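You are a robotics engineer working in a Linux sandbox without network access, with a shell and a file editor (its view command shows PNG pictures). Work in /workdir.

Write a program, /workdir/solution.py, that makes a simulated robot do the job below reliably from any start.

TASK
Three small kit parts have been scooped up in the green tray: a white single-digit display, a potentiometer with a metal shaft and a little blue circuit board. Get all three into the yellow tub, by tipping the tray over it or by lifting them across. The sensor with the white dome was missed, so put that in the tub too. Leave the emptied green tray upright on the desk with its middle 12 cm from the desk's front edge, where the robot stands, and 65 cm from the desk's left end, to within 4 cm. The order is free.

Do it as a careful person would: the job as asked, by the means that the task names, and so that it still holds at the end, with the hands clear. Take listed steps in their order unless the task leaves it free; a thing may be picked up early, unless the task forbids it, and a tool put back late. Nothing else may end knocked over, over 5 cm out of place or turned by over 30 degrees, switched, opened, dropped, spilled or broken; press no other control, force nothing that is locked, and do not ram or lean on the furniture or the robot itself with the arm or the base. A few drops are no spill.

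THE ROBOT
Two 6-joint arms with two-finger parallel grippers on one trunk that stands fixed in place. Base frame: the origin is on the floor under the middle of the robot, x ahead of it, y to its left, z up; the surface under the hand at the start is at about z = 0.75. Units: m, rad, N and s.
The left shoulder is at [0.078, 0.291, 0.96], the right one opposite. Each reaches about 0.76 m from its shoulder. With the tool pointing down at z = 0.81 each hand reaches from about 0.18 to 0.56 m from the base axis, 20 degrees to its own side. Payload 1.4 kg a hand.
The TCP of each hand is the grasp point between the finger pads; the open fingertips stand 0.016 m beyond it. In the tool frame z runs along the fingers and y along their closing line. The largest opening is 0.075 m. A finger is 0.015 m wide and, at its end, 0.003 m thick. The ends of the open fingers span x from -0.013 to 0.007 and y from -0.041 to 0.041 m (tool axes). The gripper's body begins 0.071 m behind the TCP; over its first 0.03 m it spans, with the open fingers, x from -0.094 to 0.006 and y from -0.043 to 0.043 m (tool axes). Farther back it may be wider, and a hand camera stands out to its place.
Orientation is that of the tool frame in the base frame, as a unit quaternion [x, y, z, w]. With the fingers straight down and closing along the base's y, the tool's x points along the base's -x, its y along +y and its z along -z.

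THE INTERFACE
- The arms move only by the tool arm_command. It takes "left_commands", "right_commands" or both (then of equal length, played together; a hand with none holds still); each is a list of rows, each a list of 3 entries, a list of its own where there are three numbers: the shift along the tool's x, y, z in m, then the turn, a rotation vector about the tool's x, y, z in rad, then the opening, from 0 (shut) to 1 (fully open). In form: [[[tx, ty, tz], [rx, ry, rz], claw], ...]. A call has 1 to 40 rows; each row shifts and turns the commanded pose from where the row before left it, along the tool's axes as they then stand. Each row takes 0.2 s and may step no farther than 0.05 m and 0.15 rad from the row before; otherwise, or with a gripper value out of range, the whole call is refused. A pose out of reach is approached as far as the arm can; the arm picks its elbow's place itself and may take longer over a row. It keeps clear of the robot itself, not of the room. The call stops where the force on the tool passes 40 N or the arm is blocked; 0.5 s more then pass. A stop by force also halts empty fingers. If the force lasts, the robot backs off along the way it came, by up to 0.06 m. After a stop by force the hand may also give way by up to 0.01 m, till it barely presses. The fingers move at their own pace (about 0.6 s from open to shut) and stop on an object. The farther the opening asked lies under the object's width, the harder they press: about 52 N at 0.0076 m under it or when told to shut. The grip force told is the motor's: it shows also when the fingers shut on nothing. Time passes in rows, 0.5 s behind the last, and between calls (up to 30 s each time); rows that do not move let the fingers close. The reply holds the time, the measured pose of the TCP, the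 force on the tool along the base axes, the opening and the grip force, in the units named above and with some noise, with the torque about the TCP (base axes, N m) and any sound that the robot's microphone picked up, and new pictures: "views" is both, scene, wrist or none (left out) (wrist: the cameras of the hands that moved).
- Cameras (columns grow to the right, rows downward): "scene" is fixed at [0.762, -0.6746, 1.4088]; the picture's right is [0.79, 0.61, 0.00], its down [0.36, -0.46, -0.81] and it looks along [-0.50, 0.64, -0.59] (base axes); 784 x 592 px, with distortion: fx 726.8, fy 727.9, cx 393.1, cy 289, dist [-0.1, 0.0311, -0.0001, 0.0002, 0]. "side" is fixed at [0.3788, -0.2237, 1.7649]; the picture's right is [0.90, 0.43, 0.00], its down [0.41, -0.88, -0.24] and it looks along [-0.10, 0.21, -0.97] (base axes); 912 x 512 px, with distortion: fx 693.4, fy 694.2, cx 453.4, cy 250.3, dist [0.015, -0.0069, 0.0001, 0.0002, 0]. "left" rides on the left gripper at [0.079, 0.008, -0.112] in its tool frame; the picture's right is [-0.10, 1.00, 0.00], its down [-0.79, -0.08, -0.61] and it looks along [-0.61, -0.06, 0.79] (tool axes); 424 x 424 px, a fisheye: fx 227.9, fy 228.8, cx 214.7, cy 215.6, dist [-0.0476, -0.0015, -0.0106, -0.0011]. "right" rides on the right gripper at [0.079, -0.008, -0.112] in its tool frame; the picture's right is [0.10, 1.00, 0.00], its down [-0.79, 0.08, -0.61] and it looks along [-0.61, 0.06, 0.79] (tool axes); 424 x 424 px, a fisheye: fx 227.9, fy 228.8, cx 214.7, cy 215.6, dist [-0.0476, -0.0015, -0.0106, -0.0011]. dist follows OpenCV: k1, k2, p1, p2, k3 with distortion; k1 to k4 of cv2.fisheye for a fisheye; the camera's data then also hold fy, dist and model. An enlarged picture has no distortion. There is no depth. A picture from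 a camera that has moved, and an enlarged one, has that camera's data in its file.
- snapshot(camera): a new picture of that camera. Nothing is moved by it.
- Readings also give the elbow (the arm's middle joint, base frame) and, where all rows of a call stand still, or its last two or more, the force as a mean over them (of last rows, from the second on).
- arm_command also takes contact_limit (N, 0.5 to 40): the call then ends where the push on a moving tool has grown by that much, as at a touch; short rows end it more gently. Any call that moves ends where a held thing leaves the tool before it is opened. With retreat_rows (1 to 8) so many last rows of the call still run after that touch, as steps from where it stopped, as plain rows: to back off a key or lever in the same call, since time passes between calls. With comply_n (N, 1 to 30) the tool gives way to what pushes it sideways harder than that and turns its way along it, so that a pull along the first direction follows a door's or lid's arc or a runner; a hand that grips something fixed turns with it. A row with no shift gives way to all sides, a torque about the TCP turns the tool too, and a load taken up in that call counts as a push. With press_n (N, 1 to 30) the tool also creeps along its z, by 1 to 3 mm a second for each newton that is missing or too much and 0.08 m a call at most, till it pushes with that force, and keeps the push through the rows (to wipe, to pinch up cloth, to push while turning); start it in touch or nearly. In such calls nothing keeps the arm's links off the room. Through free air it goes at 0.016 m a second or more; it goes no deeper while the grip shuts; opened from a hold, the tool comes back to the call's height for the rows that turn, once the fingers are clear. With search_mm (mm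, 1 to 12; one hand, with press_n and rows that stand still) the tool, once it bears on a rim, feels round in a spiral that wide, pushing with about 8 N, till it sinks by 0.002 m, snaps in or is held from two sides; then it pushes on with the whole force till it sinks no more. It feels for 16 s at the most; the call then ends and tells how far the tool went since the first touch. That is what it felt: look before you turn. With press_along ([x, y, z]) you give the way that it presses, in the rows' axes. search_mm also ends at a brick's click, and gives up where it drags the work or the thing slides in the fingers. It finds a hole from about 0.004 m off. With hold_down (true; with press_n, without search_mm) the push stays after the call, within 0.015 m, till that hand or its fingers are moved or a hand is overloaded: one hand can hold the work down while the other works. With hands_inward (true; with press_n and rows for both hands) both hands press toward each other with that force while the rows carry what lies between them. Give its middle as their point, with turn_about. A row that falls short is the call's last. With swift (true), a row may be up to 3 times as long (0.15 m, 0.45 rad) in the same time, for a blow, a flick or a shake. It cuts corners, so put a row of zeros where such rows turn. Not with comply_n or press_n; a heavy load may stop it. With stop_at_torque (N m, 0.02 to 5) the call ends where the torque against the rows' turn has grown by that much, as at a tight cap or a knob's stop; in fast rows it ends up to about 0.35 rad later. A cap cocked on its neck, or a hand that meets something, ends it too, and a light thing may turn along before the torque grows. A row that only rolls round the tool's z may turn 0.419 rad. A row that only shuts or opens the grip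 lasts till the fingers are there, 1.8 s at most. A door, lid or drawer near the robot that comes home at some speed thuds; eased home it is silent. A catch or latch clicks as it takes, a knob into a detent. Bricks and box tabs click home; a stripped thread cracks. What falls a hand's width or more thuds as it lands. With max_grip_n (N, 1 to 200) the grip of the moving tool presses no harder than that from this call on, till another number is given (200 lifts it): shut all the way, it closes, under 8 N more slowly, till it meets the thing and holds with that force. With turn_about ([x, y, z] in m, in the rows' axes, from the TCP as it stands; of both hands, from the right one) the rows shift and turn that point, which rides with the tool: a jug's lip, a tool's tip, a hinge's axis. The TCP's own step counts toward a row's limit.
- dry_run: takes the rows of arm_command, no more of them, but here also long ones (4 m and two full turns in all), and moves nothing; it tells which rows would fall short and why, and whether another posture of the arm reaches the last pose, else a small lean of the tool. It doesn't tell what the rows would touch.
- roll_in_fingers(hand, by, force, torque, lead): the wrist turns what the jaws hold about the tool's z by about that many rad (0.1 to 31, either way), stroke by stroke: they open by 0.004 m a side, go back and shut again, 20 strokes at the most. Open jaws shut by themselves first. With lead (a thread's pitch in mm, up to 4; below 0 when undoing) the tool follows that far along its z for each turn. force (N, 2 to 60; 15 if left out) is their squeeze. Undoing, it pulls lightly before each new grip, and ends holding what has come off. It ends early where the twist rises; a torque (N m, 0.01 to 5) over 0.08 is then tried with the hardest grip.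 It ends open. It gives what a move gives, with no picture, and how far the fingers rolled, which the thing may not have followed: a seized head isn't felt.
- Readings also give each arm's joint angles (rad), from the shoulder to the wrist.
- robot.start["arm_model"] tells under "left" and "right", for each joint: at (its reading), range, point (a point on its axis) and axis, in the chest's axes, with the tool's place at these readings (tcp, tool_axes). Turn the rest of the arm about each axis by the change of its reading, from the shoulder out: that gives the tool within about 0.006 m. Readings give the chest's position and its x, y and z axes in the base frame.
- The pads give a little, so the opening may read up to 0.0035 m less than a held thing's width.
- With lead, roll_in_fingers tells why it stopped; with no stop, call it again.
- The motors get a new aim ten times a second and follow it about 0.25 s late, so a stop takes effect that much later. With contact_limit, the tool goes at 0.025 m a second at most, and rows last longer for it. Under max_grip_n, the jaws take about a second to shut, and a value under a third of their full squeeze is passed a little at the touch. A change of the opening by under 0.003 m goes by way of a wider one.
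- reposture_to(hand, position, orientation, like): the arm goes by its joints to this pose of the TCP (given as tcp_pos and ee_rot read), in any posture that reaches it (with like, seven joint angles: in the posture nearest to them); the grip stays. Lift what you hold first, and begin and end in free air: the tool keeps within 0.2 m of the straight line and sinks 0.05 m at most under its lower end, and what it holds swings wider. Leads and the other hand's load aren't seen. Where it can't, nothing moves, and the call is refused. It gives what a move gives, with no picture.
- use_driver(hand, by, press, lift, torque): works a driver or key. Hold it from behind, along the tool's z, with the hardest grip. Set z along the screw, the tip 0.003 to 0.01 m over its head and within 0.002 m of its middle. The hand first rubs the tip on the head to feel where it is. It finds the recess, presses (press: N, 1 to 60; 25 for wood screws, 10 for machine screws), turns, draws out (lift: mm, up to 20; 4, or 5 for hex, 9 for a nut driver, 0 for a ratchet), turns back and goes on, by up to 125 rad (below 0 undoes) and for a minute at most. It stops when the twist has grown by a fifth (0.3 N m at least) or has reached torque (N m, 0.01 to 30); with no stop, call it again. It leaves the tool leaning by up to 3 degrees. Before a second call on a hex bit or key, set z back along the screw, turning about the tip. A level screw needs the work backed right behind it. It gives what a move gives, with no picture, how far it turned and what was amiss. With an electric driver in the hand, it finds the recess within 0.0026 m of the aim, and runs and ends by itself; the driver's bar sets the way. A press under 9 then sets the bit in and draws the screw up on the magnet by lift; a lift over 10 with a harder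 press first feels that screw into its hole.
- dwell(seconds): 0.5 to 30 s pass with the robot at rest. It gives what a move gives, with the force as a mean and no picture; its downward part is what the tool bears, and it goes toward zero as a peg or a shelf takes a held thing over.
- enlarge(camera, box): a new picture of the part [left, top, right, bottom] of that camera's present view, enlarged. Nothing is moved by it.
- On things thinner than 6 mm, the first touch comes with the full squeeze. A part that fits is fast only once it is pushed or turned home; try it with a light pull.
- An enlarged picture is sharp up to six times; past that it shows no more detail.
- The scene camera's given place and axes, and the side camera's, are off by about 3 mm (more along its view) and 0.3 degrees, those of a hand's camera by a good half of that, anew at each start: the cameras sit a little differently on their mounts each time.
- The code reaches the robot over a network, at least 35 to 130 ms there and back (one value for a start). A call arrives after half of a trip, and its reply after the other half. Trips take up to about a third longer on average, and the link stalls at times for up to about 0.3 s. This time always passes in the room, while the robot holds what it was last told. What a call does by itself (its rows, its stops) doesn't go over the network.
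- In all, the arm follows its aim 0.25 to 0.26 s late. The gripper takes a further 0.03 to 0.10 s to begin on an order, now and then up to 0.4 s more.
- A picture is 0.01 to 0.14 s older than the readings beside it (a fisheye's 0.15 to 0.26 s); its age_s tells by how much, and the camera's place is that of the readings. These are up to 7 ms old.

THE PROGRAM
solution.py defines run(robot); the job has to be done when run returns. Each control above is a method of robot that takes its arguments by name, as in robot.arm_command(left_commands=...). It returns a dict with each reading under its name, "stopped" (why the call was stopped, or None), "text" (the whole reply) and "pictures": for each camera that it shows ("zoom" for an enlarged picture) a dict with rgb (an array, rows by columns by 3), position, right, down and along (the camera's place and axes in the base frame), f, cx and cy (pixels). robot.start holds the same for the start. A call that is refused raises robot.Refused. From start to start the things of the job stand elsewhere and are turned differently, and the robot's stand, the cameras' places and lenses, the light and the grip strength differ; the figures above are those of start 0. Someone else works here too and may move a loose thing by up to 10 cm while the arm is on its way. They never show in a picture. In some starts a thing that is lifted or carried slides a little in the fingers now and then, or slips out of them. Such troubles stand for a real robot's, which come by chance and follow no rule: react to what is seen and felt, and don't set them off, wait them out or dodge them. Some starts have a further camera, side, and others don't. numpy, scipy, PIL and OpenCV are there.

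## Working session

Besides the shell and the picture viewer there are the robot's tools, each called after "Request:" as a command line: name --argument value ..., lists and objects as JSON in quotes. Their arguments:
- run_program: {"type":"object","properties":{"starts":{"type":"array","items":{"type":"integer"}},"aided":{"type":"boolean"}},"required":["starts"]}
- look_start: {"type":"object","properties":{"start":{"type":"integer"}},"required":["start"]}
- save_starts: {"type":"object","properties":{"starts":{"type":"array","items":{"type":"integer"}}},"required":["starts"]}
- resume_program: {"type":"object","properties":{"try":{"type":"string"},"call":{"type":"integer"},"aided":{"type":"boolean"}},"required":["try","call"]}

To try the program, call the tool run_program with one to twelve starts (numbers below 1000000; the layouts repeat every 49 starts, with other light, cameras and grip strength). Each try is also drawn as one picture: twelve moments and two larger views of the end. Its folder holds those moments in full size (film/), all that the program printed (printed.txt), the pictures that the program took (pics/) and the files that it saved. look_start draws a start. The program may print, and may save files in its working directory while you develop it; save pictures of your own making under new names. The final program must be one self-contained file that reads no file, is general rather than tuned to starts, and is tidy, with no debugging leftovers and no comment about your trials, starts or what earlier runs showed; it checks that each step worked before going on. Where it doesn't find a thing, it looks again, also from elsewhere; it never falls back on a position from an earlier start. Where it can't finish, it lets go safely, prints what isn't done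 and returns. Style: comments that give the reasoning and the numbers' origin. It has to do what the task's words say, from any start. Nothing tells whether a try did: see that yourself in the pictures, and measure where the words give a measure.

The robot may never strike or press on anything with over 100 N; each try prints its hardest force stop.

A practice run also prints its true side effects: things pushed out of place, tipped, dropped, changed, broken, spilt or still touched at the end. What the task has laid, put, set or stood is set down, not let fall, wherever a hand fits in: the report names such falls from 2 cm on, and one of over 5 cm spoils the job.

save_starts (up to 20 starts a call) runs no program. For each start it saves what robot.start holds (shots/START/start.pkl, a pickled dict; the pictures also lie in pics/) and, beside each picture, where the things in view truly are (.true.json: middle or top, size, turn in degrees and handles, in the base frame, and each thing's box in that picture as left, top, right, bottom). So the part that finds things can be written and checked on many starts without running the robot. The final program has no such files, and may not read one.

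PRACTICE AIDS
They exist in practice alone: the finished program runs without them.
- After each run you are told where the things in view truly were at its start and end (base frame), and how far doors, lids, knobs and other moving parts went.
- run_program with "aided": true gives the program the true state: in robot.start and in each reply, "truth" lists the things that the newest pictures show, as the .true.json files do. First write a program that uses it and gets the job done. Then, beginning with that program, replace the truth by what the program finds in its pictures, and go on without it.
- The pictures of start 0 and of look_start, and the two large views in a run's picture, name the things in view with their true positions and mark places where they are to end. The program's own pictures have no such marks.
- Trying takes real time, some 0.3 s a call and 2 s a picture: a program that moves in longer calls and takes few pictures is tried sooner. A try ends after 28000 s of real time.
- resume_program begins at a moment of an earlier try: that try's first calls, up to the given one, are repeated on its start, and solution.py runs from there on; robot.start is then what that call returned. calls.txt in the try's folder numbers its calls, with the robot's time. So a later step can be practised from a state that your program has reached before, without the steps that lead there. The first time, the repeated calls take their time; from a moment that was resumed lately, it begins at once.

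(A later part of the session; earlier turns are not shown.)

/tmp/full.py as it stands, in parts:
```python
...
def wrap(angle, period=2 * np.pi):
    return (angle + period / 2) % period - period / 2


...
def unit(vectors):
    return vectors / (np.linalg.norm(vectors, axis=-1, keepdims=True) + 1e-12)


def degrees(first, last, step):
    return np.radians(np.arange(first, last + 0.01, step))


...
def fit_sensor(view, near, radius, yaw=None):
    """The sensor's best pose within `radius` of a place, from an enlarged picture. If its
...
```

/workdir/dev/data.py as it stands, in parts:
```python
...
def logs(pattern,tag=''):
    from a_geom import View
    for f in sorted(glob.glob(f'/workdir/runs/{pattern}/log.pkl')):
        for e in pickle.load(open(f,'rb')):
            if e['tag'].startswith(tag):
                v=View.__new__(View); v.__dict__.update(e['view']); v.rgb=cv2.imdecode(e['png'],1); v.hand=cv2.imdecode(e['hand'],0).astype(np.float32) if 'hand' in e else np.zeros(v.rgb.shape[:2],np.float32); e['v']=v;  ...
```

View /tmp/a.png

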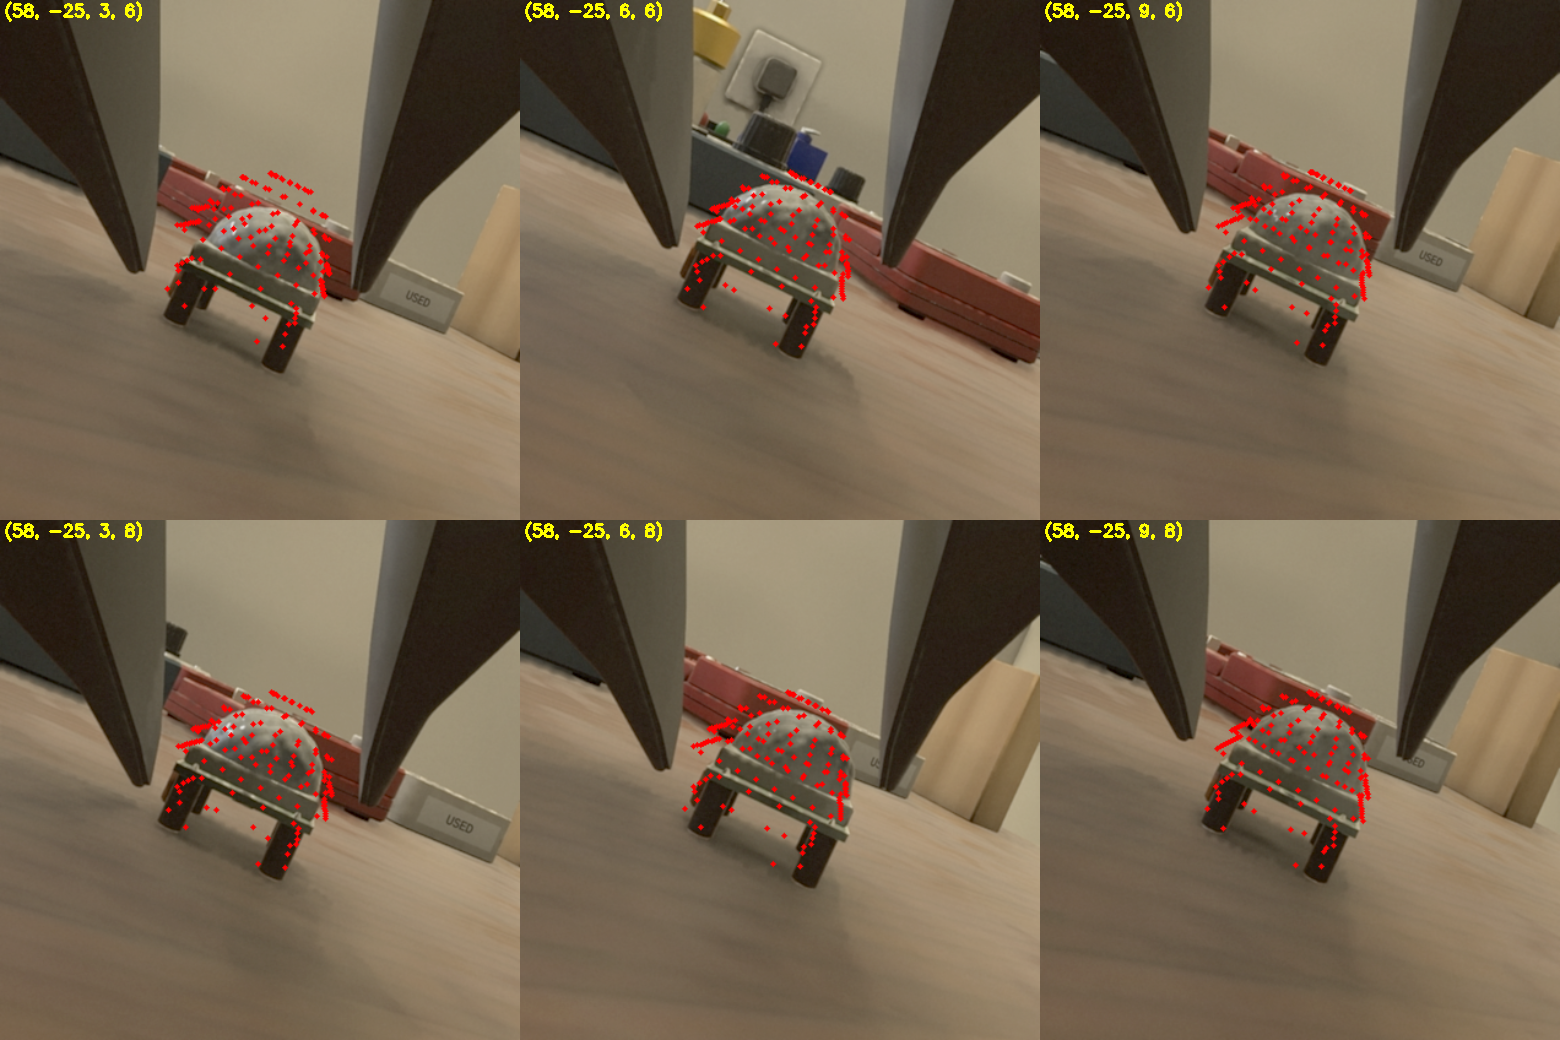

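```bash
cd /workdir/dev; cat > t76.py <<'E'
from t13 import *
import warnings; warnings.simplefilter('ignore')
for pat in sys.argv[1:]:
  for e in logs(pat,'sensor'):
    v=e['v']; t=e['T'].get('motion sensor')
    if t is None or t.get('tilt',0) or v.position[2]>1.2 or np.linalg.norm(t['c'][:2]-e['near'][:2])>.02: continue
    f=fit_sensor(v,e['near'],.012); d=f.middle-v.position; u=unit(d); el=np.degrees(np.arcsin(-u[2]))
    if f.likeness<.35: continue
    print(e['run'],'#%d'%e['n'],'like %.2f elev %2.0f dist %3.0f'%(f.likeness,el,np.linalg.norm(d)*1000),'dz %.1f'%((f.middle[2]-.7623)*1000),'along(fit-near) %.1f'%((f.middle-e['near'])@u*1000),'fit-true xy',((f.middle-t['c'])[:2]*1000).round(1),'yaw err %.0f'%np.degrees(wrap(f.yaw-np.radians(t['yaw']),np.pi)))
E
python t76.py '035*' '031*' '02[578]*' | cut -c1-140
```

```text
035_start1025 #168 like 0.79 elev 41 dist 369 dz 4.1 along(fit-near) -6.5 fit-true xy [ -2.8 -14.4] yaw err -2
035_start1025 #171 like 0.79 elev 41 dist 269 dz 2.7 along(fit-near) -5.7 fit-true xy [ -1.9 -18.1] yaw err -3
035_start1025 #174 like 0.57 elev 22 dist 167 dz -1.0 along(fit-near) 1.3 fit-true xy [ -0.1 -14. ] yaw err -3
035_start1025 #190 like 0.79 elev 33 dist 205 dz -0.3 along(fit-near) 2.4 fit-true xy [ 0.2 -9.1] yaw err -1
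035_start1025 #193 like 0.62 elev 23 dist 163 dz -0.1 along(fit-near) -3.5 fit-true xy [  0.9 -15.5] yaw err 1
035_start104 #151 like 0.87 elev 76 dist 203 dz 0.4 along(fit-near) 0.3 fit-true xy [-5.5 -3.4] yaw err -0
035_start104 #154 like 0.56 elev 20 dist 166 dz 1.4 along(fit-near) -2.5 fit-true xy [-7.1 -8.3] yaw err 1
035_start112 #164 like 0.90 elev 74 dist 265 dz -1.3 along(fit-near) 1.6 fit-true xy [-8.9  1.3] yaw err -2
035_start112 #167 like 0.88 elev 73 dist 208 dz -0.5 along(fit-near) 1.1 fit-true xy [-9.8 -5.7] yaw err -2
035_start112 #170 like 0.61 elev 20 dist 168 dz 0.2 along(fit-near) -3.4 fit-true xy [-11.4  -7.5] yaw err -6
035_start988 #156 like 0.85 elev 38 dist 269 dz 0.6 along(fit-near) -3.5 fit-true xy [-2.9 -9.4] yaw err -2
035_start988 #159 like 0.56 elev 19 dist 164 dz -0.3 along(fit-near) -0.6 fit-true xy [-2.9 -4.1] yaw err -3
035_start988 #178 like 0.57 elev 17 dist 165 dz 0.6 along(fit-near) 3.3 fit-true xy [-2.5 -5.2] yaw err 0
035_start988 #197 like 0.58 elev 18 dist 166 dz -1.8 along(fit-near) 4.1 fit-true xy [-3.2 -5.7] yaw err -1
035_start988 #213 like 0.77 elev 31 dist 269 dz 0.2 along(fit-near) -2.8 fit-true xy [-11.3  -4.4] yaw err 2
035_start988 #216 like 0.70 elev 13 dist 170 dz -2.7 along(fit-near) 8.4 fit-true xy [-2.7 -0.3] yaw err -3
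035_start988 #233 like 0.76 elev 34 dist 271 dz 0.5 along(fit-near) -1.1 fit-true xy [-9.3 -5.1] yaw err 1
035_start988 #236 like 0.55 elev 15 dist 161 dz 1.3 along(fit-near) -4.5 fit-true xy [ -6.6 -11.8] yaw err -18
035_start988 #245 like 0.53 elev 30 dist 275 dz 3.4 along(fit-near) -2.2 fit-true xy [-3.5 -2.9] yaw err -4
031_start1003 #21 like 0.80 elev 34 dist 269 dz 6.0 along(fit-near) -4.0 fit-true xy [-4.3  6.7] yaw err -3
031_start1003 #24 like 0.60 elev 20 dist 165 dz -2.5 along(fit-near) -0.1 fit-true xy [-2.3  4. ] yaw err -4
031_start1003 #53 like 0.83 elev 36 dist 275 dz 2.0 along(fit-near) -1.7 fit-true xy [-4.8  9.3] yaw err -1
031_start1003 #56 like 0.63 elev 20 dist 162 dz -0.5 along(fit-near) -3.2 fit-true xy [-3.9  3.2] yaw err -5
031_start1003 #82 like 0.81 elev 36 dist 275 dz 2.0 along(fit-near) 0.8 fit-true xy [-5.9  9.6] yaw err -1
031_start1003 #85 like 0.58 elev 18 dist 166 dz -0.3 along(fit-near) -2.3 fit-true xy [-4.   3.9] yaw err -5
031_start987 #21 like 0.78 elev 41 dist 265 dz 7.1 along(fit-near) -4.0 fit-true xy [ 3.1 -3.7] yaw err -1
031_start987 #24 like 0.66 elev 24 dist 158 dz -0.3 along(fit-near) -7.0 fit-true xy [-1.7 -8.7] yaw err -2
031_start987 #55 like 0.84 elev 44 dist 281 dz 2.4 along(fit-near) -0.8 fit-true xy [-0.6  1.2] yaw err -1
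031_start987 #58 like 0.56 elev 18 dist 157 dz 1.0 along(fit-near) -6.8 fit-true xy [-2.6 -8.3] yaw err -5
031_start988 #21 like 0.85 elev 36 dist 270 dz 2.8 along(fit-near) -3.5 fit-true xy [-2.4 -6.6] yaw err -2
031_start988 #24 like 0.57 elev 20 dist 165 dz -2.2 along(fit-near) 1.0 fit-true xy [ 0.3 -4. ] yaw err -5
025_start14 #225 like 0.89 elev 73 dist 201 dz 3.4 along(fit-near) -4.6 fit-true xy [2.2 0. ] yaw err -0
025_start14 #228 like 0.75 elev 27 dist 164 dz 2.1 along(fit-near) -2.7 fit-true xy [ 2.4 -6.2] yaw err 1
025_start28 #135 like 0.88 elev 79 dist 208 dz 4.2 along(fit-near) -4.1 fit-true xy [ 2.8 -4.7] yaw err -1
025_start28 #138 like 0.65 elev 26 dist 165 dz 4.0 along(fit-near) -3.6 fit-true xy [ 0.8 -6.6] yaw err 1
025_start3 #165 like 0.84 elev 44 dist 207 dz -2.0 along(fit-near) -0.9 fit-true xy [-1.8  1.8] yaw err -2
025_start3 #168 like 0.62 elev 23 dist 163 dz -0.8 along(fit-near) -4.2 fit-true xy [-0.6 -0.6] yaw err -4
025_start6 #202 like 0.66 elev 54 dist 362 dz 2.7 along(fit-near) -4.3 fit-true xy [-2.9 -6.6] yaw err -2
025_start6 #205 like 0.87 elev 77 dist 210 dz 0.1 along(fit-near) -1.4 fit-true xy [ -9.7 -10.6] yaw err -1
025_start6 #208 like 0.73 elev 32 dist 169 dz 4.8 along(fit-near) -4.8 fit-true xy [ -8.1 -10.3] yaw err 0
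025_start8 #145 like 0.81 elev 36 dist 275 dz 1.4 along(fit-near) -3.1 fit-true xy [-6.2 -7.4] yaw err -3
025_start8 #148 like 0.56 elev 22 dist 171 dz -2.5 along(fit-near) 5.1 fit-true xy [-2.6 -1. ] yaw err -6
025_start8 #163 like 0.70 elev 36 dist 286 dz 0.3 along(fit-near) 6.3 fit-true xy [-8.6 -0.8] yaw err -2
025_start8 #166 like 0.53 elev 17 dist 168 dz -0.5 along(fit-near) 5.4 fit-true xy [-3.8 -1.6] yaw err -1
025_start8 #182 like 0.52 elev 33 dist 279 dz 2.0 along(fit-near) 3.2 fit-true xy [-6.6 -5.9] yaw err -2
025_start8 #189 like 0.75 elev 34 dist 277 dz 1.8 along(fit-near) -4.3 fit-true xy [-13.8  -5.2] yaw err 2
025_start8 #192 like 0.64 elev 19 dist 167 dz -1.6 along(fit-near) 7.4 fit-true xy [-6.4 -2.3] yaw err 3
025_start8 #195 like 0.65 elev 16 dist 155 dz -0.7 along(fit-near) -2.6 fit-true xy [-9.9 -0.1] yaw err 4
025_start8 #209 like 0.51 elev 34 dist 278 dz 1.5 along(fit-near) 2.6 fit-true xy [-7.9 -6.8] yaw err -2
027_start11 #25 like 0.82 elev 37 dist 272 dz -0.6 along(fit-near) -2.5 fit-true xy [ 6. -6.] yaw err -3
027_start11 #28 like 0.65 elev 22 dist 151 dz -1.0 along(fit-near) 0.9 fit-true xy [ 8.2 -3.4] yaw err -6
027_start23 #29 like 0.82 elev 38 dist 273 dz 0.8 along(fit-near) -3.9 fit-true xy [ 2.1 -4.2] yaw err -2
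027_start23 #32 like 0.65 elev 23 dist 154 dz -0.4 along(fit-near) -0.4 fit-true xy [ 4.9 -3.8] yaw err -5
027_start23 #46 like 0.83 elev 38 dist 276 dz 1.5 along(fit-near) -2.5 fit-true xy [-1.1  2.2] yaw err -2
027_start23 #49 like 0.61 elev 20 dist 170 dz -2.1 along(fit-near) 7.1 fit-true xy [7.8 0.8] yaw err -1
027_start23 #63 like 0.83 elev 38 dist 281 dz -0.0 along(fit-near) 0.7 fit-true xy [0.4 3. ] yaw err -1
027_start23 #66 like 0.69 elev 24 dist 157 dz -1.1 along(fit-near) 0.3 fit-true xy [ 6.2 -1.9] yaw err -3
027_start26 #30 like 0.80 elev 40 dist 275 dz -0.5 along(fit-near) -2.9 fit-true xy [-0.  -4.2] yaw err -2
027_start26 #33 like 0.63 elev 22 dist 171 dz -1.4 along(fit-near) 3.2 fit-true xy [3.8 0.2] yaw err -5
027_start8 #27 like 0.79 elev 37 dist 282 dz -1.0 along(fit-near) -0.9 fit-true xy [-6.2 -4.4] yaw err -3
027_start8 #30 like 0.58 elev 21 dist 160 dz -0.9 along(fit-near) -0.3 fit-true xy [-5.3 -3.9] yaw err -5
027_start8 #44 like 0.79 elev 36 dist 280 dz -0.2 along(fit-near) 0.1 fit-true xy [-6.8  0.7] yaw err -3
027_start8 #47 like 0.44 elev 15 dist 173 dz -5.5 along(fit-near) 14.0 fit-true xy [8.5 4.2] yaw err -19
027_start8 #61 like 0.81 elev 37 dist 280 dz 0.5 along(fit-near) -2.5 fit-true xy [-8.   0.8] yaw err -2
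027_start8 #64 like 0.59 elev 20 dist 175 dz -2.0 along(fit-near) 5.6 fit-true xy [-1.3  0.5] yaw err -2
028_start1003 #21 like 0.81 elev 35 dist 274 dz 4.6 along(fit-near) -1.9 fit-true xy [-2.8  7.6] yaw err -2
028_start1003 #24 like 0.57 elev 19 dist 148 dz 0.3 along(fit-near) -5.0 fit-true xy [-3.1  0.6] yaw err -5
028_start1003 #38 like 0.85 elev 37 dist 271 dz 0.6 along(fit-near) -2.4 fit-true xy [-6.1 10.3] yaw err -1
028_start1003 #41 like 0.57 elev 20 dist 149 dz 0.4 along(fit-near) -3.0 fit-true xy [-2.5  3.2] yaw err -5
028_start1003 #69 like 0.81 elev 35 dist 275 dz 3.4 along(fit-near) -0.2 fit-true xy [-7.9  8.1] yaw err -3
028_start1003 #72 like 0.60 elev 19 dist 155 dz 0.0 along(fit-near) 0.5 fit-true xy [-2.9  3. ] yaw err -5
028_start1006 #21 like 0.81 elev 39 dist 270 dz 4.8 along(fit-near) -3.6 fit-true xy [-3.4  5.9] yaw err -2
028_start987 #21 like 0.40 elev 32 dist 200 dz 14.0 along(fit-near) -1.3 fit-true xy [8.2 1.6] yaw err 4
028_start987 #52 like 0.82 elev 35 dist 201 dz -4.3 along(fit-near) -0.3 fit-true xy [-2.5  0. ] yaw err -1
028_start987 #55 like 0.53 elev 21 dist 151 dz -2.7 along(fit-near) -2.1 fit-true xy [ 1.1 -6.4] yaw err -5
028_start988 #21 like 0.84 elev 36 dist 269 dz 2.8 along(fit-near) -2.7 fit-true xy [-1.5 -6.4] yaw err -3
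028_start988 #24 like 0.58 elev 21 dist 152 dz -1.8 along(fit-near) 1.0 fit-true xy [ 0.3 -3.6] yaw err -6
```

```bash
cd /workdir; ls; ls src dev | head -150; wc -l src/*
```

```text
dev
pics
runs
shots
solution.py
src
start0
dev:
__pycache__
arm0.py
build.py
c_bins_old.py
c_sensor_old.py
cal.pkl
cam.py
data.py
ed.py
f_job_old.py
goal.py
kin.py
lst.py
mont.py
mv.py
notes.txt
oracle.py
p1.py
p2.py
proto.py
res.py
sens.py
sh.py
spy.py
t1.py
t10.py
t11.py
t12.py
t13.py
t14.py
t15.py
t16.py
t17.py
t2.py
t20.py
t21.py
t22.py
t23.py
t24.py
t25.py
t26.py
t27.py
t28.py
t29.py
t3.py
t30.py
t31.py
t32.py
t33.py
t34.py
t35.py
t36.py
t4.py
t40.py
t41.py
t42.py
t43.py
t44.py
t45.py
t46.py
t47.py
t48.py
t5.py
t50.py
t51.py
t52.py
t53.py
t54.py
t55.py
t56.py
t57.py
t58.py
t59.py
t6.py
t60.py
t61.py
t62.py
t63.py
t64.py
t65.py
t66.py
t67.py
t68.py
t69.py
t7.py
t70.py
t71.py
t72.py
t73.py
t74.py
t75.py
t76.py
t8.py
t9.py
watch.py
zm.py

src:
__pycache__
a_geom.py
b_arm.py
c_bins.py
c_desk.py
c_sensor.py
d_plan.py
f_job.py
head.txt
      0 src/__pycache__
    246 src/a_geom.py
    359 src/b_arm.py
    158 src/c_bins.py
    216 src/c_desk.py
    159 src/c_sensor.py
    288 src/d_plan.py
    600 src/f_job.py
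     11 src/head.txt
   2037 totalwc: src/__pycache__: Is a directory
```

```bash
cd /workdir; cat src/head.txt; cat src/a_geom.py src/b_arm.py
```

```text
"""Move the kit parts and the motion sensor into the yellow tub, and set the green tray in
its place on the desk.

The tray is carried to its place first, by one wall, and the parts are then lifted across one
at a time. Everything is found in pictures: roughly from the fixed cameras, then closely
from the hand that is to take it. Since the arms' readings are some degrees off, each close
look at a thing of known shape also corrects a model of that arm's error. Every step ends
with a check; after a trouble the hands are cleared, the desk is looked over again and the
first step that is still needed is tried anew. Units are m, rad and N, in the base frame.
"""

from collections import Counter, namedtuple
from contextlib import suppress
from copy import copy
from functools import cached_property, partial

import cv2
import numpy as np
from scipy import ndimage
from scipy.optimize import least_squares
from scipy.spatial import cKDTree
from scipy.spatial.transform import Rotation

DESK = 0.75
UP = np.array([0.0, 0.0, 1.0])


# ---------------------------------------------------------------- geometry

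def rot(vector):
    """Rotation matrix (or a stack of them) from a rotation vector."""
    return Rotation.from_rotvec(vector).as_matrix()


def rotvec(matrix):
    return Rotation.from_matrix(matrix).as_rotvec()


def heading(angle):
    """Level unit vector (or a stack of them) at this angle from the base's x."""
    return np.stack([np.cos(angle), np.sin(angle), np.zeros_like(angle)], -1)


def wrap(angle, period=2 * np.pi):
    return (angle + period / 2) % period - period / 2


def dot(a, b):
    return np.sum(a * b, -1)


def unit(vectors):
    return vectors / (np.linalg.norm(vectors, axis=-1, keepdims=True) + 1e-12)


def degrees(first, last, step):
    return np.radians(np.arange(first, last + 0.01, step))


def climb(score, start, spread, rounds=5, count=300):
    """The best place for a score that has no usable slope: sample round the start, then
    ever more closely round the best tenth. `spread` has one direction in each row."""
    random = np.random.default_rng(0)
    middle, scatter, best = start, spread.T @ spread, [start]
    for _ in range(rounds):
        trials = np.vstack([best[0], middle, random.multivariate_normal(middle, scatter, count)])
        values = score(trials)
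        best = trials[np.argsort(-values)[:count // 10]]
        middle, scatter = best[:count // 30].mean(0), np.cov(best.T) + 0.05 * scatter
    return best[0], values.max()


def grid(*axes):
    """All combinations of the given values, one flat array for each axis."""
    return [values.ravel() for values in np.meshgrid(*axes, indexing='ij')]


def tool_axes(yaw, tilt=0.0, roll=0.0):
    """The tool pointing down, leant by `tilt` so that its tips point toward the
    heading `yaw`, then rolled about its fingers. With no roll the closing line is
    level and the camera trails behind the heading."""
    angles = np.stack(np.broadcast_arrays(yaw, np.pi - np.asarray(tilt), roll), -1)
    return Rotation.from_euler('ZYZ', angles).as_matrix()


def box_distance(offsets, half):
    """Distance from a rectangle or a box round the origin, negative within it."""
    beyond = abs(offsets) - half
    return np.linalg.norm(np.maximum(beyond, 0), axis=-1) + np.minimum(beyond.max(-1), 0)


def extruded(level, above):
    """Distance from an upright solid, given that from its outline and that over its top."""
    return (np.hypot(np.maximum(level, 0), np.maximum(above, 0))
            + np.minimum(np.maximum(level, above), 0))


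def robot_distance(points):
    """Distance from the beam across the robot's front and from the shoulders on it, as
    pictures of the robot show them."""
    beam = box_distance(points - [0.05, 0.0, 0.83], [0.12, 0.425, 0.03])
    level = np.hypot(points[..., 0] - 0.06, abs(points[..., 1]) - 0.3) - 0.052
    return np.minimum(beam, extruded(level, points[..., 2] - 1.12))


def past_beam(eye, points):
    """Whether the lines of sight to points on the desk pass the beam by 1 cm."""
    rays = (eye - points) / (eye - points)[..., 2:]
    return np.all([robot_distance(points + rays * (z - points[..., 2:])) > 0.01
                   for z in (0.80, 0.83, 0.86)], 0)


class View:
    """A picture together with the model of the camera that took it."""

    def __init__(self, picture):
        self.rgb = picture['rgb']
        self.position = np.array(picture['position'], float)
        u, _, vt = np.linalg.svd([picture['right'], picture['down'], picture['along']])
        self.axes = u @ vt
        self.focal = np.array([picture['f'], picture.get('fy', picture['f'])])
        self.centre = np.array([picture['cx'], picture['cy']])
        self.fisheye = picture.get('model') == 'fisheye'
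        k = list(picture.get('dist', np.zeros(5)))
        # The tangential terms (0.0002 at most) move no pixel by more than 0.2.
        radial = k[:4] if self.fisheye else [k[0], k[1], k[4]]
        self.lens = np.poly1d(radial[::-1] + [1.0])
        self.size = np.array(self.rgb.shape[1::-1])
        self.hand = np.zeros(self.rgb.shape[:2], np.float32)

    def project(self, points):
        """Pixels of base-frame points; far outside the picture for unseen ones."""
        local = (np.asarray(points) - self.position) @ self.axes.T
        sideways = np.hypot(local[..., 0], local[..., 1]) + 1e-12
        angle = np.arctan2(sideways, local[..., 2])
        radius = angle if self.fisheye else np.tan(np.minimum(angle, 1.4))
        scale = radius * self.lens(radius ** 2) / sideways
        pixels = self.centre + self.focal * local[..., :2] * scale[..., None]
        # The fisheye's image circle ends near 1.03 rad from its axis.
        return np.where((angle < (1.03 if self.fisheye else 1.4))[..., None], pixels, -1e4)

    def rays(self, pixels):
        flat = (np.asarray(pixels, float) - self.centre) / self.focal
        bent = np.linalg.norm(flat, axis=-1, keepdims=True) + 1e-12
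        radius = bent
        for _ in range(8):
            radius = bent / self.lens(radius ** 2)
        angle = radius if self.fisheye else np.arctan(radius)
        return np.concatenate([flat / bent * np.sin(angle), np.cos(angle)], -1) @ self.axes

    def on_plane(self, pixels, z):
        """Where the pixels' rays meet the level plane at height z."""
        rays = self.rays(pixels)
        return self.position + rays * (z - self.position[2]) / np.minimum(rays[..., 2:], -0.02)

    def shows(self, points):
        """Whether points are in the picture, behind neither the hand nor the beam."""
        return (self.sample(self.hand, points, outside=1.0) < 0.1) & past_beam(self.position, points)

    def sample(self, image, points, outside=0.0):
        """Values of an image of this view's size where the points appear in it."""
        pixels = self.project(points)
        return ndimage.map_coordinates(image, [pixels[..., 1], pixels[..., 0]], np.float32,
                                       order=1, cval=outside)

    def box_around(self, point, radius):
        """The part of the picture that holds a ball of this radius."""
        ball = point + radius * np.vstack([self.axes, -self.axes])
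        pixels = self.project(ball[self.project(ball)[:, 0] > -1e3])
        if len(pixels) < 3:
            return None
        low = np.clip(pixels.min(0), 0, self.size).astype(int)
        high = np.clip(pixels.max(0), 0, self.size).astype(int)
        return [*low.tolist(), *high.tolist()] if min(high - low) >= 12 else None

    def move(self, turn, shift, pivot):
        """Turn the camera about a pivot and shift it, to correct its given place."""
        self.position = pivot + turn @ (self.position - pivot) + shift
        self.axes = self.axes @ turn.T

    @cached_property
    def colours(self):
        return Colours(self.rgb)


def take_picture(robot, camera, box=None):
    if box:
        return View(robot.enlarge(camera=camera, box=box)['pictures']['zoom'])
    return View(robot.snapshot(camera=camera)['pictures'][camera])


class Colours:
    """A picture's colours as logarithmic ratios, which shade leaves almost alone."""

    def __init__(self, rgb):
        # The small offset keeps the grain of black pixels from counting as colour.
        self.rgb = cv2.GaussianBlur(rgb, (0, 0), 0.8).astype(np.float32) + 2
        red, green, blue = np.moveaxis(self.rgb, -1, 0)
        self.light = self.rgb.max(-1)
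        self.shade = np.log(self.rgb.mean(-1) + 6)
        self.red, self.blue = np.log(red / green), np.log(blue / green)
        # (red, blue) is near (-0.3, -0.4) on the tray, (0.4, -1 or less) on the tub,
        # (0.3, -0.4) on wood and (0, -0.1) on white things, each give or take 0.13.
        # The limits lie between these.
        lit = self.light > 14
        self.green = lit & (self.red < -0.12) & (self.blue < -0.18)
        self.yellow = lit & (self.red > 0.15) & (self.blue < -0.72)
        self.wood = lit & (self.red > 0.17) & (self.blue < -0.2) & ~self.yellow
        self.grey = (abs(self.red) < 0.17) & (abs(self.blue + 0.09) < 0.2)


class Chart:
    """A level grid of square cells on which pictures are laid out as a plan."""

    def __init__(self, middle, half, cell):
        self.cell = cell
        self.corner = np.asarray(middle)[:2] - half
        counts = np.round(2 * np.broadcast_to(half, 2) / cell).astype(int) + 1
        self.xy = self.corner + cell * np.moveaxis(np.indices(counts), 0, -1)

    def at(self, z):
        return np.concatenate([self.xy, np.full_like(self.xy[..., :1], z)], -1)

    def index(self, points):
        return (np.asarray(points)[..., :2] - self.corner) / self.cell

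    def read(self, plan, points, outside=0.0):
        return ndimage.map_coordinates(plan, np.moveaxis(self.index(points), -1, 0), np.float32,
                                       order=1, cval=outside)

    def disc(self, radius):
        size = 2 * int(round(radius / self.cell)) + 1
        return cv2.getStructuringElement(cv2.MORPH_ELLIPSE, (size, size))

    def grow(self, mask, radius):
        """A mask widened by `radius`, or narrowed if that is negative."""
        change = cv2.dilate if radius > 0 else cv2.erode
        return change(mask.astype(np.uint8), self.disc(abs(radius))) > 0

    def depth(self, mask):
        """How far each cell lies within the mask."""
        return self.cell * cv2.distanceTransform(mask.astype(np.uint8), cv2.DIST_L2, 5)

    def peaks(self, plan, apart, count):
        """The highest local maxima, as (value, place)."""
        top = (plan == cv2.dilate(plan, self.disc(apart / 2))) & (plan > 0)
        found = []
        for value, place in sorted(zip(plan[top], self.xy[top]), key=lambda peak: -peak[0]):
            if all(np.linalg.norm(place - other) > apart for _, other in found):
                found.append((value, place))
            if len(found) == count:
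                break
        return found


# All of the desk that either hand can reach, with a margin.
WORKSPACE = Chart((0.48, -0.05), np.array([0.40, 0.75]), 0.003)
from a_geom import *


# ---------------------------------------------------------------- arms

# A finger's outline, measured from pictures of it: along the tool's z, where its slanted
# edge lies in x and how thick it is. Its straight edge runs along x = 0.006.
STATIONS = [-0.060, -0.050, -0.035, 0.0, 0.0145]
SLANTED_EDGE = [-0.095, -0.090, -0.055, -0.018, -0.006]
THICKNESS = [0.025, 0.021, 0.017, 0.006, 0.003]


class Trouble(Exception):
    """A step did not work; the job looks again and tries anew."""


class Chain:
    """One arm's kinematics in closed form, from the model that the robot gives.

    The joints are a swivel, three parallel ones (shoulder, elbow, wrist pitch), the
    wrist's yaw and the tool's roll; the third of the seven readings never changes.
    """

    JOINTS = [0, 1, 3, 4, 5, 6]
    # Near a straight elbow the arm cannot be steered finely, and the force reckoned from
    # the motors is unsound and can stop it in free air. This much bend costs 7 mm of reach.
    LEAST_BEND = 0.33

    def __init__(self, model, chest):
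        self.at = np.array(model['at'])[self.JOINTS]
        self.low, self.high = np.array(model['range'])[self.JOINTS].T
        self.points = np.array(model['point'])[self.JOINTS] + chest
        self.axes = np.array(model['axis'])[self.JOINTS]
        self.axes /= np.linalg.norm(self.axes, axis=1, keepdims=True)
        self.tcp = np.array(model['tcp']) + chest
        self.tool = Rotation.from_matrix(np.transpose(model['tool_axes'])).as_matrix()
        self.base, self.shoulder, elbow, pitch, yaw, roll = self.points
        along = self.tool[:, 2]
        wrist = roll + along * dot(yaw - roll, along)
        self.wrist_to_tcp = (self.tcp - wrist) @ self.tool
        self.upper, self.fore, self.neck = np.linalg.norm(
            [elbow - self.shoulder, pitch - elbow, wrist - pitch], axis=1)
        self.zero = self._angles(self.tcp, self.tool)
        side = np.cross(UP, heading(self.zero[0]))
        natural = [UP, side, side, side, np.cross(wrist - pitch, side), along]
        self.signs = np.sign(dot(self.axes, np.array(natural)))
        self.low[2] = self.at[2] - self.zero[2] + self.LEAST_BEND

    def _angles(self, place, axes, least_bend=0.0):
        wrist = place - axes @ self.wrist_to_tcp - self.base
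        swivel = np.arctan2(wrist[..., 1], wrist[..., 0])
        outward, along = heading(swivel), axes[..., 2]
        side = np.cross(UP, outward)
        pitch = np.arctan2(dot(along, outward), along[..., 2]) % (2 * np.pi)
        neck = outward * np.sin(pitch)[..., None] + UP * np.cos(pitch)[..., None]
        joint, shoulder = wrist - self.neck * neck, self.shoulder - self.base
        out = dot(joint, outward) - np.hypot(*shoulder[:2])
        up = joint[..., 2] - shoulder[2]
        squares, product = self.upper ** 2 + self.fore ** 2, 2 * self.upper * self.fore
        out = np.minimum(out, np.sqrt(abs(squares + product * np.cos(least_bend) - up ** 2)))
        bend = np.arccos(np.clip((out ** 2 + up ** 2 - squares) / product, -1, 1))
        lean = np.arctan2(out, up) - np.arctan2(self.fore * np.sin(bend),
                                                self.upper + self.fore * np.cos(bend))
        across = np.cross(side, neck)
        yaw = np.arcsin(np.clip(dot(along, side), -1, 1))
        roll = np.arctan2(dot(np.cross(across, axes[..., 0]), along), dot(across, axes[..., 0]))
        return np.stack([swivel, lean, bend, pitch - lean - bend, yaw, roll], -1)

    def inverse(self, place, axes, error):
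        """Readings for tool poses, if the joints truly stand `error` beyond them. A pose
        that is too far away keeps its height and is drawn in toward the shoulder."""
        angles = self._angles(place, axes, self.LEAST_BEND + 0.02 + error[2])
        middle = (self.low + self.high) / 2
        return middle + wrap(self.at + self.signs * (angles - self.zero) - error - middle)

    def bend(self, joints):
        return np.maximum(joints[..., 2] - self.at[2] + self.zero[2], 0.1)

    def forward(self, joints):
        place, axes = self.tcp, self.tool
        for index in reversed(range(6)):
            turn = rot(np.multiply.outer(joints[..., index] - self.at[index], self.axes[index]))
            place = self.points[index] + dot(turn, (place - self.points[index])[..., None, :])
            axes = turn @ axes
        return place, axes


class Arm:
    """Moves one hand in true coordinates, in spite of friction and of wrong readings."""

    FULL_OPENING = 0.075
    # Friction holds each joint this far (rad) behind its aim, as aims and readings show.
    # The shoulder's grows with its load: by so much for each metre that the arm spans.
    FRICTION, FRICTION_BY_SPAN = np.array([0.003, 0.003, 0.006, 0.005, 0.005, 0.005]), 0.021
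    # The readings err by an offset in each joint and a shift of the whole arm. These are
    # the likely sizes, which make up the 2 to 6 degrees that a hand is said to be off.
    LIKELY_ERROR = np.r_[np.radians([1.2, 1.2, 1.2, 3.5, 3.5, 4.0]), 0.010, 0.010, 0.010]
    # A fingertip's outline as its camera sees it: tool axes, y from the face of the pad.
    TIP_OUTLINE = np.array([(-19.1, 0, -1.4), (-5.6, 0, 14.2), (5.7, 0, 14.1),
                            (5.9, 2.4, 14.6), (4.6, 6.4, -1.4)]) / 1000

    def __init__(self, robot, side):
        self.robot, self.side = robot, side
        self.outward = 1 if side == 'left' else -1
        self.reading = robot.start
        self.chain = Chain(robot.start['arm_model'][side], robot.start['chest position'])
        self.error, self.sightings = np.zeros(9), []
        self.aim = self.joints
        self.sense = np.zeros(6)
        self.opening = self.width
        self.eye = View(robot.start['pictures'][side])
        place, axes = self.read_pose
        self.eye.move(axes.T, -place, place)
        self.eye_error = np.zeros(3)

    @property
    def read_pose(self):
        return (np.array(self.reading[f'{self.side}_tcp_pos']),
                Rotation.from_quat(self.reading[f'{self.side}_ee_rot']).as_matrix())

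    @property
    def joints(self):
        return np.array(self.reading[f'{self.side}_joint angles'])[Chain.JOINTS]

    @property
    def width(self):
        return self.reading[f'{self.side}_width']

    @property
    def pose(self):
        """Where the tool truly is, as far as the error has been learnt."""
        place, axes = self.read_pose
        turn, shift = self._correction(self.joints, self.error)
        return place + shift, turn @ axes

    def bearing(self, point):
        return np.arctan2(point[1] - self.chain.base[1], point[0] - self.chain.base[0])

    def span(self, point):
        return np.linalg.norm((point - self.chain.base)[:2])

    def _correction(self, joints, error):
        (read_place, place), (read_axes, axes) = self.chain.forward(
            np.array([joints, joints + error[:6]]))
        return axes @ read_axes.T, place + error[6:] - read_place

    def learn(self, turn, shift, doubt):
        """Take in that the tool truly lies turned and shifted by this much from `pose`."""
        known_turn, known_shift = self._correction(self.joints, self.error)
        self.sightings.append((self.joints, turn @ known_turn, known_shift + shift, doubt))

        def misfit(error):
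            parts = [error / self.LIKELY_ERROR]
            for joints, seen_turn, seen_shift, sigma in self.sightings:
                model_turn, model_shift = self._correction(joints, error)
                parts.append(np.r_[rotvec(model_turn @ seen_turn.T),
                                   model_shift - seen_shift] / sigma)
            return np.concatenate(parts)

        self.error = least_squares(misfit, self.error, x_scale=self.LIKELY_ERROR, max_nfev=4).x

    def solve(self, place, axes):
        """Joint readings for true poses, as near as the joints' ranges allow."""
        joints = self.chain.inverse(place - self.error[6:], axes, self.error[:6])
        return np.clip(joints, self.chain.low, self.chain.high)

    def spare(self, place, axes):
        """How far (rad) all joints are from their limits at true poses."""
        joints = self.solve(place, axes)
        return np.minimum(joints - self.chain.low, self.chain.high - joints).min(-1)

    def reaches(self, place, axes):
        """Whether poses leave the joints enough to spare for leading and settling them."""
        return self.spare(place, axes) > 0.09

    def poses(self, joints):
        place, axes = self.chain.forward(joints + self.error[:6])
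        return place + self.error[6:], axes

    def _send(self, aims, **options):
        """Command these joint angles, one row each."""
        aims = np.clip(aims, self.chain.low - 0.05 * (np.arange(6) == 2), self.chain.high)
        for first in range(0, len(aims), 40):
            places, axes = self.chain.forward(np.vstack([self.aim, aims[first:first + 40]]))
            rows = [[((places[k + 1] - places[k]) @ axes[k]).tolist(),
                     rotvec(axes[k].T @ axes[k + 1]).tolist(),
                     min(self.opening / self.FULL_OPENING, 1.0)] for k in range(len(places) - 1)]
            self.reading = self.robot.arm_command(**{f'{self.side}_commands': rows}, **options)
            self.aim = aims[first + len(rows) - 1]
            fell_short = any('out of reach' in key for key in self.reading)
            if self.reading['stopped'] or fell_short:
                # The robot has dropped the rest of its aim, so start afresh from the reading.
                self.aim, self.sense = self.joints, np.zeros(6)
                break
        if self.reading['stopped']:
            raise Trouble(f"the {self.side} arm was stopped: {self.reading['stopped']}")

    def follow(self, path, speed=0.18):
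        """Go along a path of joint angles, gently at both ends, leading each joint by
        its friction. `speed` is the top speed in m/s; 1 rad of turning counts as 0.3 m."""
        places, axes = self.chain.forward(path)
        turns = np.linalg.norm(rotvec(np.swapaxes(axes[:-1], 1, 2) @ axes[1:]), axis=1)
        # Almost straight, the elbow turns fast for little way, which reads as a large force.
        elbow = 0.04 * abs(np.diff(np.log(self.chain.bend(path))))
        steps = np.max([np.linalg.norm(np.diff(places, axis=0), axis=1), 0.3 * turns, elbow], 0)
        covered = np.r_[0, np.cumsum(steps + 1e-9)]
        marks = [0.0]
        while marks[-1] < covered[-1]:
            to_end = min(marks[-1], covered[-1] - marks[-1])
            marks.append(marks[-1] + min(0.2 * speed, 0.003 + 0.6 * to_end))
        targets = np.stack([np.interp(marks, covered, column) for column in path.T], -1)
        aims = [self.aim]
        for change, target in zip(np.diff(targets, axis=0), targets[1:]):
            self.sense = np.clip(self.sense + change / 0.002, -1, 1)
            aims += self._steps(aims[-1], target + self.sense * self._friction(target))
        self._send(aims[1:])

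    def _friction(self, joints):
        span = self.span(self.chain.forward(joints)[0])
        return self.FRICTION + self.FRICTION_BY_SPAN * span * (np.arange(6) == 1)

    def anchor(self):
        """Rows are relative, so the record of the aim drifts. In free air the readings
        tell where it must be."""
        self.aim = self.joints + self.sense * self._friction(self.joints)

    def _steps(self, first, last):
        """Rows from one aim to the next, within a row's limits of 0.05 m and 0.15 rad."""
        places, axes = self.chain.forward(np.array([first, last]))
        size = max(np.linalg.norm(places[1] - places[0]) / 0.045,
                   np.linalg.norm(rotvec(axes[0].T @ axes[1])) / 0.135)
        return list(np.linspace(first, last, int(size) + 2)[1:])

    def way(self, first, last):
        """Joint angles from one posture to another. The tool goes evenly in height, span
        and bearing, which keeps it off its own shoulder; where some of that is out of
        reach, the joints go evenly instead."""
        places, axes = self.poses(np.array([first, last]))
        swing = UP * (self.bearing(places[1]) - self.bearing(places[0]))
        near, far = places[0] - self.chain.base, (places[1] - self.chain.base) @ rot(swing)
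        turn = rotvec(axes[0].T @ rot(-swing) @ axes[1])
        length = max(np.linalg.norm(places[1] - places[0]), 0.3 * abs(last - first).max())
        shares = np.linspace(0, 1, int(length / 0.006) + 3)[:, None]
        swings = rot(shares * swing)
        between = (self.chain.base + dot(swings, (near + shares * (far - near))[:, None]),
                   swings @ axes[0] @ rot(shares * turn))
        path = self.solve(*between)
        if self.spare(*between)[1:-1].all() and abs(np.diff(path, axis=0)).max() < 0.25:
            return path
        return first + shares * (last - first)

    def glide(self, place, axes, speed=0.06):
        self.follow(self.way(self.joints, self.solve(place, axes)), speed)

    def _missing(self, place, axes):
        """The turns of the joints that would bring the tool to a pose. A wrong angle counts
        by what it does over the hand's length, 0.2 m."""
        places, turned = self.poses(self.joints + 1e-4 * np.eye(7, 6, -1))
        rates = np.c_[places[1:] - places[0], 0.2 * rotvec(turned[1:] @ turned[0].T)] / 1e-4
        at, now = self.pose
        off = np.r_[place - at, 0.2 * rotvec(axes @ now.T)]
        # Near a straight elbow the joints would have to turn far for the last millimetre,
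        # so what gains under 4 cm a radian is left undone.
        reluctance = np.full(6, 0.04)
        for _ in range(2):
            missing = np.linalg.solve(rates @ rates.T + np.diag(reluctance ** 2), rates @ off)
            # Turning back, the shoulder would jump across its wide band of friction, so
            # the other joints make up for it.
            if missing[1] * self.sense[1] < 0:
                reluctance[1] = 10.0
        return missing / max(1, abs(missing).max() / 0.03)

    def settle(self, place, axes, within=0.0015, tries=3):
        """Work off what friction has left; tells how far off the tool still is."""
        for _ in range(tries):
            if np.linalg.norm(self.pose[0] - place) < within:
                break
            missing = self._missing(place, axes)
            # A joint that must turn back first has to cross its band of friction.
            turning = (abs(missing) > 0.0015) & (missing * self.sense <= 0)
            sense = np.where(turning, 0.7 * np.sign(missing), self.sense)
            step = 0.8 * missing + (sense - self.sense) * self._friction(self.joints)
            self.sense = sense
            self._send([self.aim + step / 2, self.aim + step])
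        return np.linalg.norm(self.pose[0] - place)

    def fingers(self, opening, **options):
        """Open or shut; five rows of 0.2 s cover the jaws' delay and their travel."""
        self.opening = opening
        # A thing that shifts between the closing jaws stops the call, but not the jaws.
        for _ in range(3):
            with suppress(Trouble):
                self._send([self.aim] * 5, **options)
                break
        return self.width

    def camera(self, place, axes):
        """The hand camera's model for a pose of the tool."""
        view = copy(self.eye)
        view.move(axes, place, np.zeros(3))
        return view

    def look(self, point=None, radius=None):
        """A picture from the hand: the whole view, or enlarged round a point."""
        # A picture is up to 0.26 s old, so the arm first rests for longer than that.
        self.reading = self.robot.dwell(seconds=0.5)
        box = None if point is None else self.camera(*self.pose).box_around(point, radius)
        view = take_picture(self.robot, self.side, box)
        turn, shift = self._correction(self.joints, self.error)
        view.move(turn, shift + self.pose[1] @ self.eye_error, self.read_pose[0])
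        view.hand = self._shadow(view)
        return view

    def _shadow(self, view):
        """The pixels in which the hand itself shows, with 2 mm to spare."""
        place, axes = self.pose
        rays = view.rays(np.moveaxis(np.indices(view.size[::-1] // 2)[::-1], 0, -1) * 2) @ axes
        eye = (view.position - place) @ axes
        hand = rays[..., 2] < 0.05
        for z in np.linspace(-0.1, 0.016, 40):
            x, y, _ = np.moveaxis(eye + rays * (z - eye[2]) / np.maximum(rays[..., 2:], 0.05), -1, 0)
            if z < STATIONS[0]:
                hand |= (x < 0.016) & (abs(y) < 0.055)
            else:
                hand |= ((x < 0.008) & (x > np.interp(z, STATIONS, SLANTED_EDGE) - 0.002)
                         & (abs(y) > self.width / 2 - 0.002)
                         & (abs(y) < self.width / 2 + np.interp(z, STATIONS, THICKNESS) + 0.002))
        return cv2.resize(np.float32(hand), view.size)

    def check_eye(self):
        """The camera sits up to 5 mm off its given place on the hand. Where the open
        fingertips show in its picture tells by how much."""
        place, axes = self.pose
        view = self.look(place + 0.012 * axes[:, 2], 0.048)
        view.move(axes.T, -place, place)
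        light = ndimage.gaussian_filter(np.log(view.rgb.mean(-1) + 8), 0.5)
        shares = np.linspace(0.04, 0.96, 12)[:, None, None]
        edges = np.diff(self.TIP_OUTLINE, axis=0)
        points = (self.TIP_OUTLINE[:-1] + shares * edges + [0, self.width / 2, 0]).reshape(-1, 3)
        points, edges = (np.vstack([one, one * [1, -1, 1]])
                         for one in (points, np.tile(edges, (len(shares), 1))))
        normals = np.cross(edges, points - view.position)
        normals /= np.linalg.norm(normals, axis=1, keepdims=True)
        # Along the line of sight a shift shows less, so the steps are longer that way.
        sight = points.mean(0) - view.position
        sight /= np.linalg.norm(sight)
        directions = np.array([np.cross([0, 1, 0], sight), [0, 1, 0], 2 * sight])
        shift = np.zeros(3)
        for step, count in ((0.0008, 7), (0.0002, 4)):
            steps = step * np.arange(-count, count + 1)
            shifts = shift + np.stack(grid(steps, steps, steps[2:-2]), -1) @ directions
            inside, outside = (view.sample(light, points - shifts[:, None] + side * normals)
                               for side in (-0.0005, 0.0005))
            contrast = np.tanh(2 * abs(inside - outside)).mean(1)
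            shift = shifts[contrast.argmax()]
        if contrast.max() > 0.45:
            self.eye_error = self.eye_error + shift
            self.eye.position = view.position + shift
        return contrast.max() > 0.45
```

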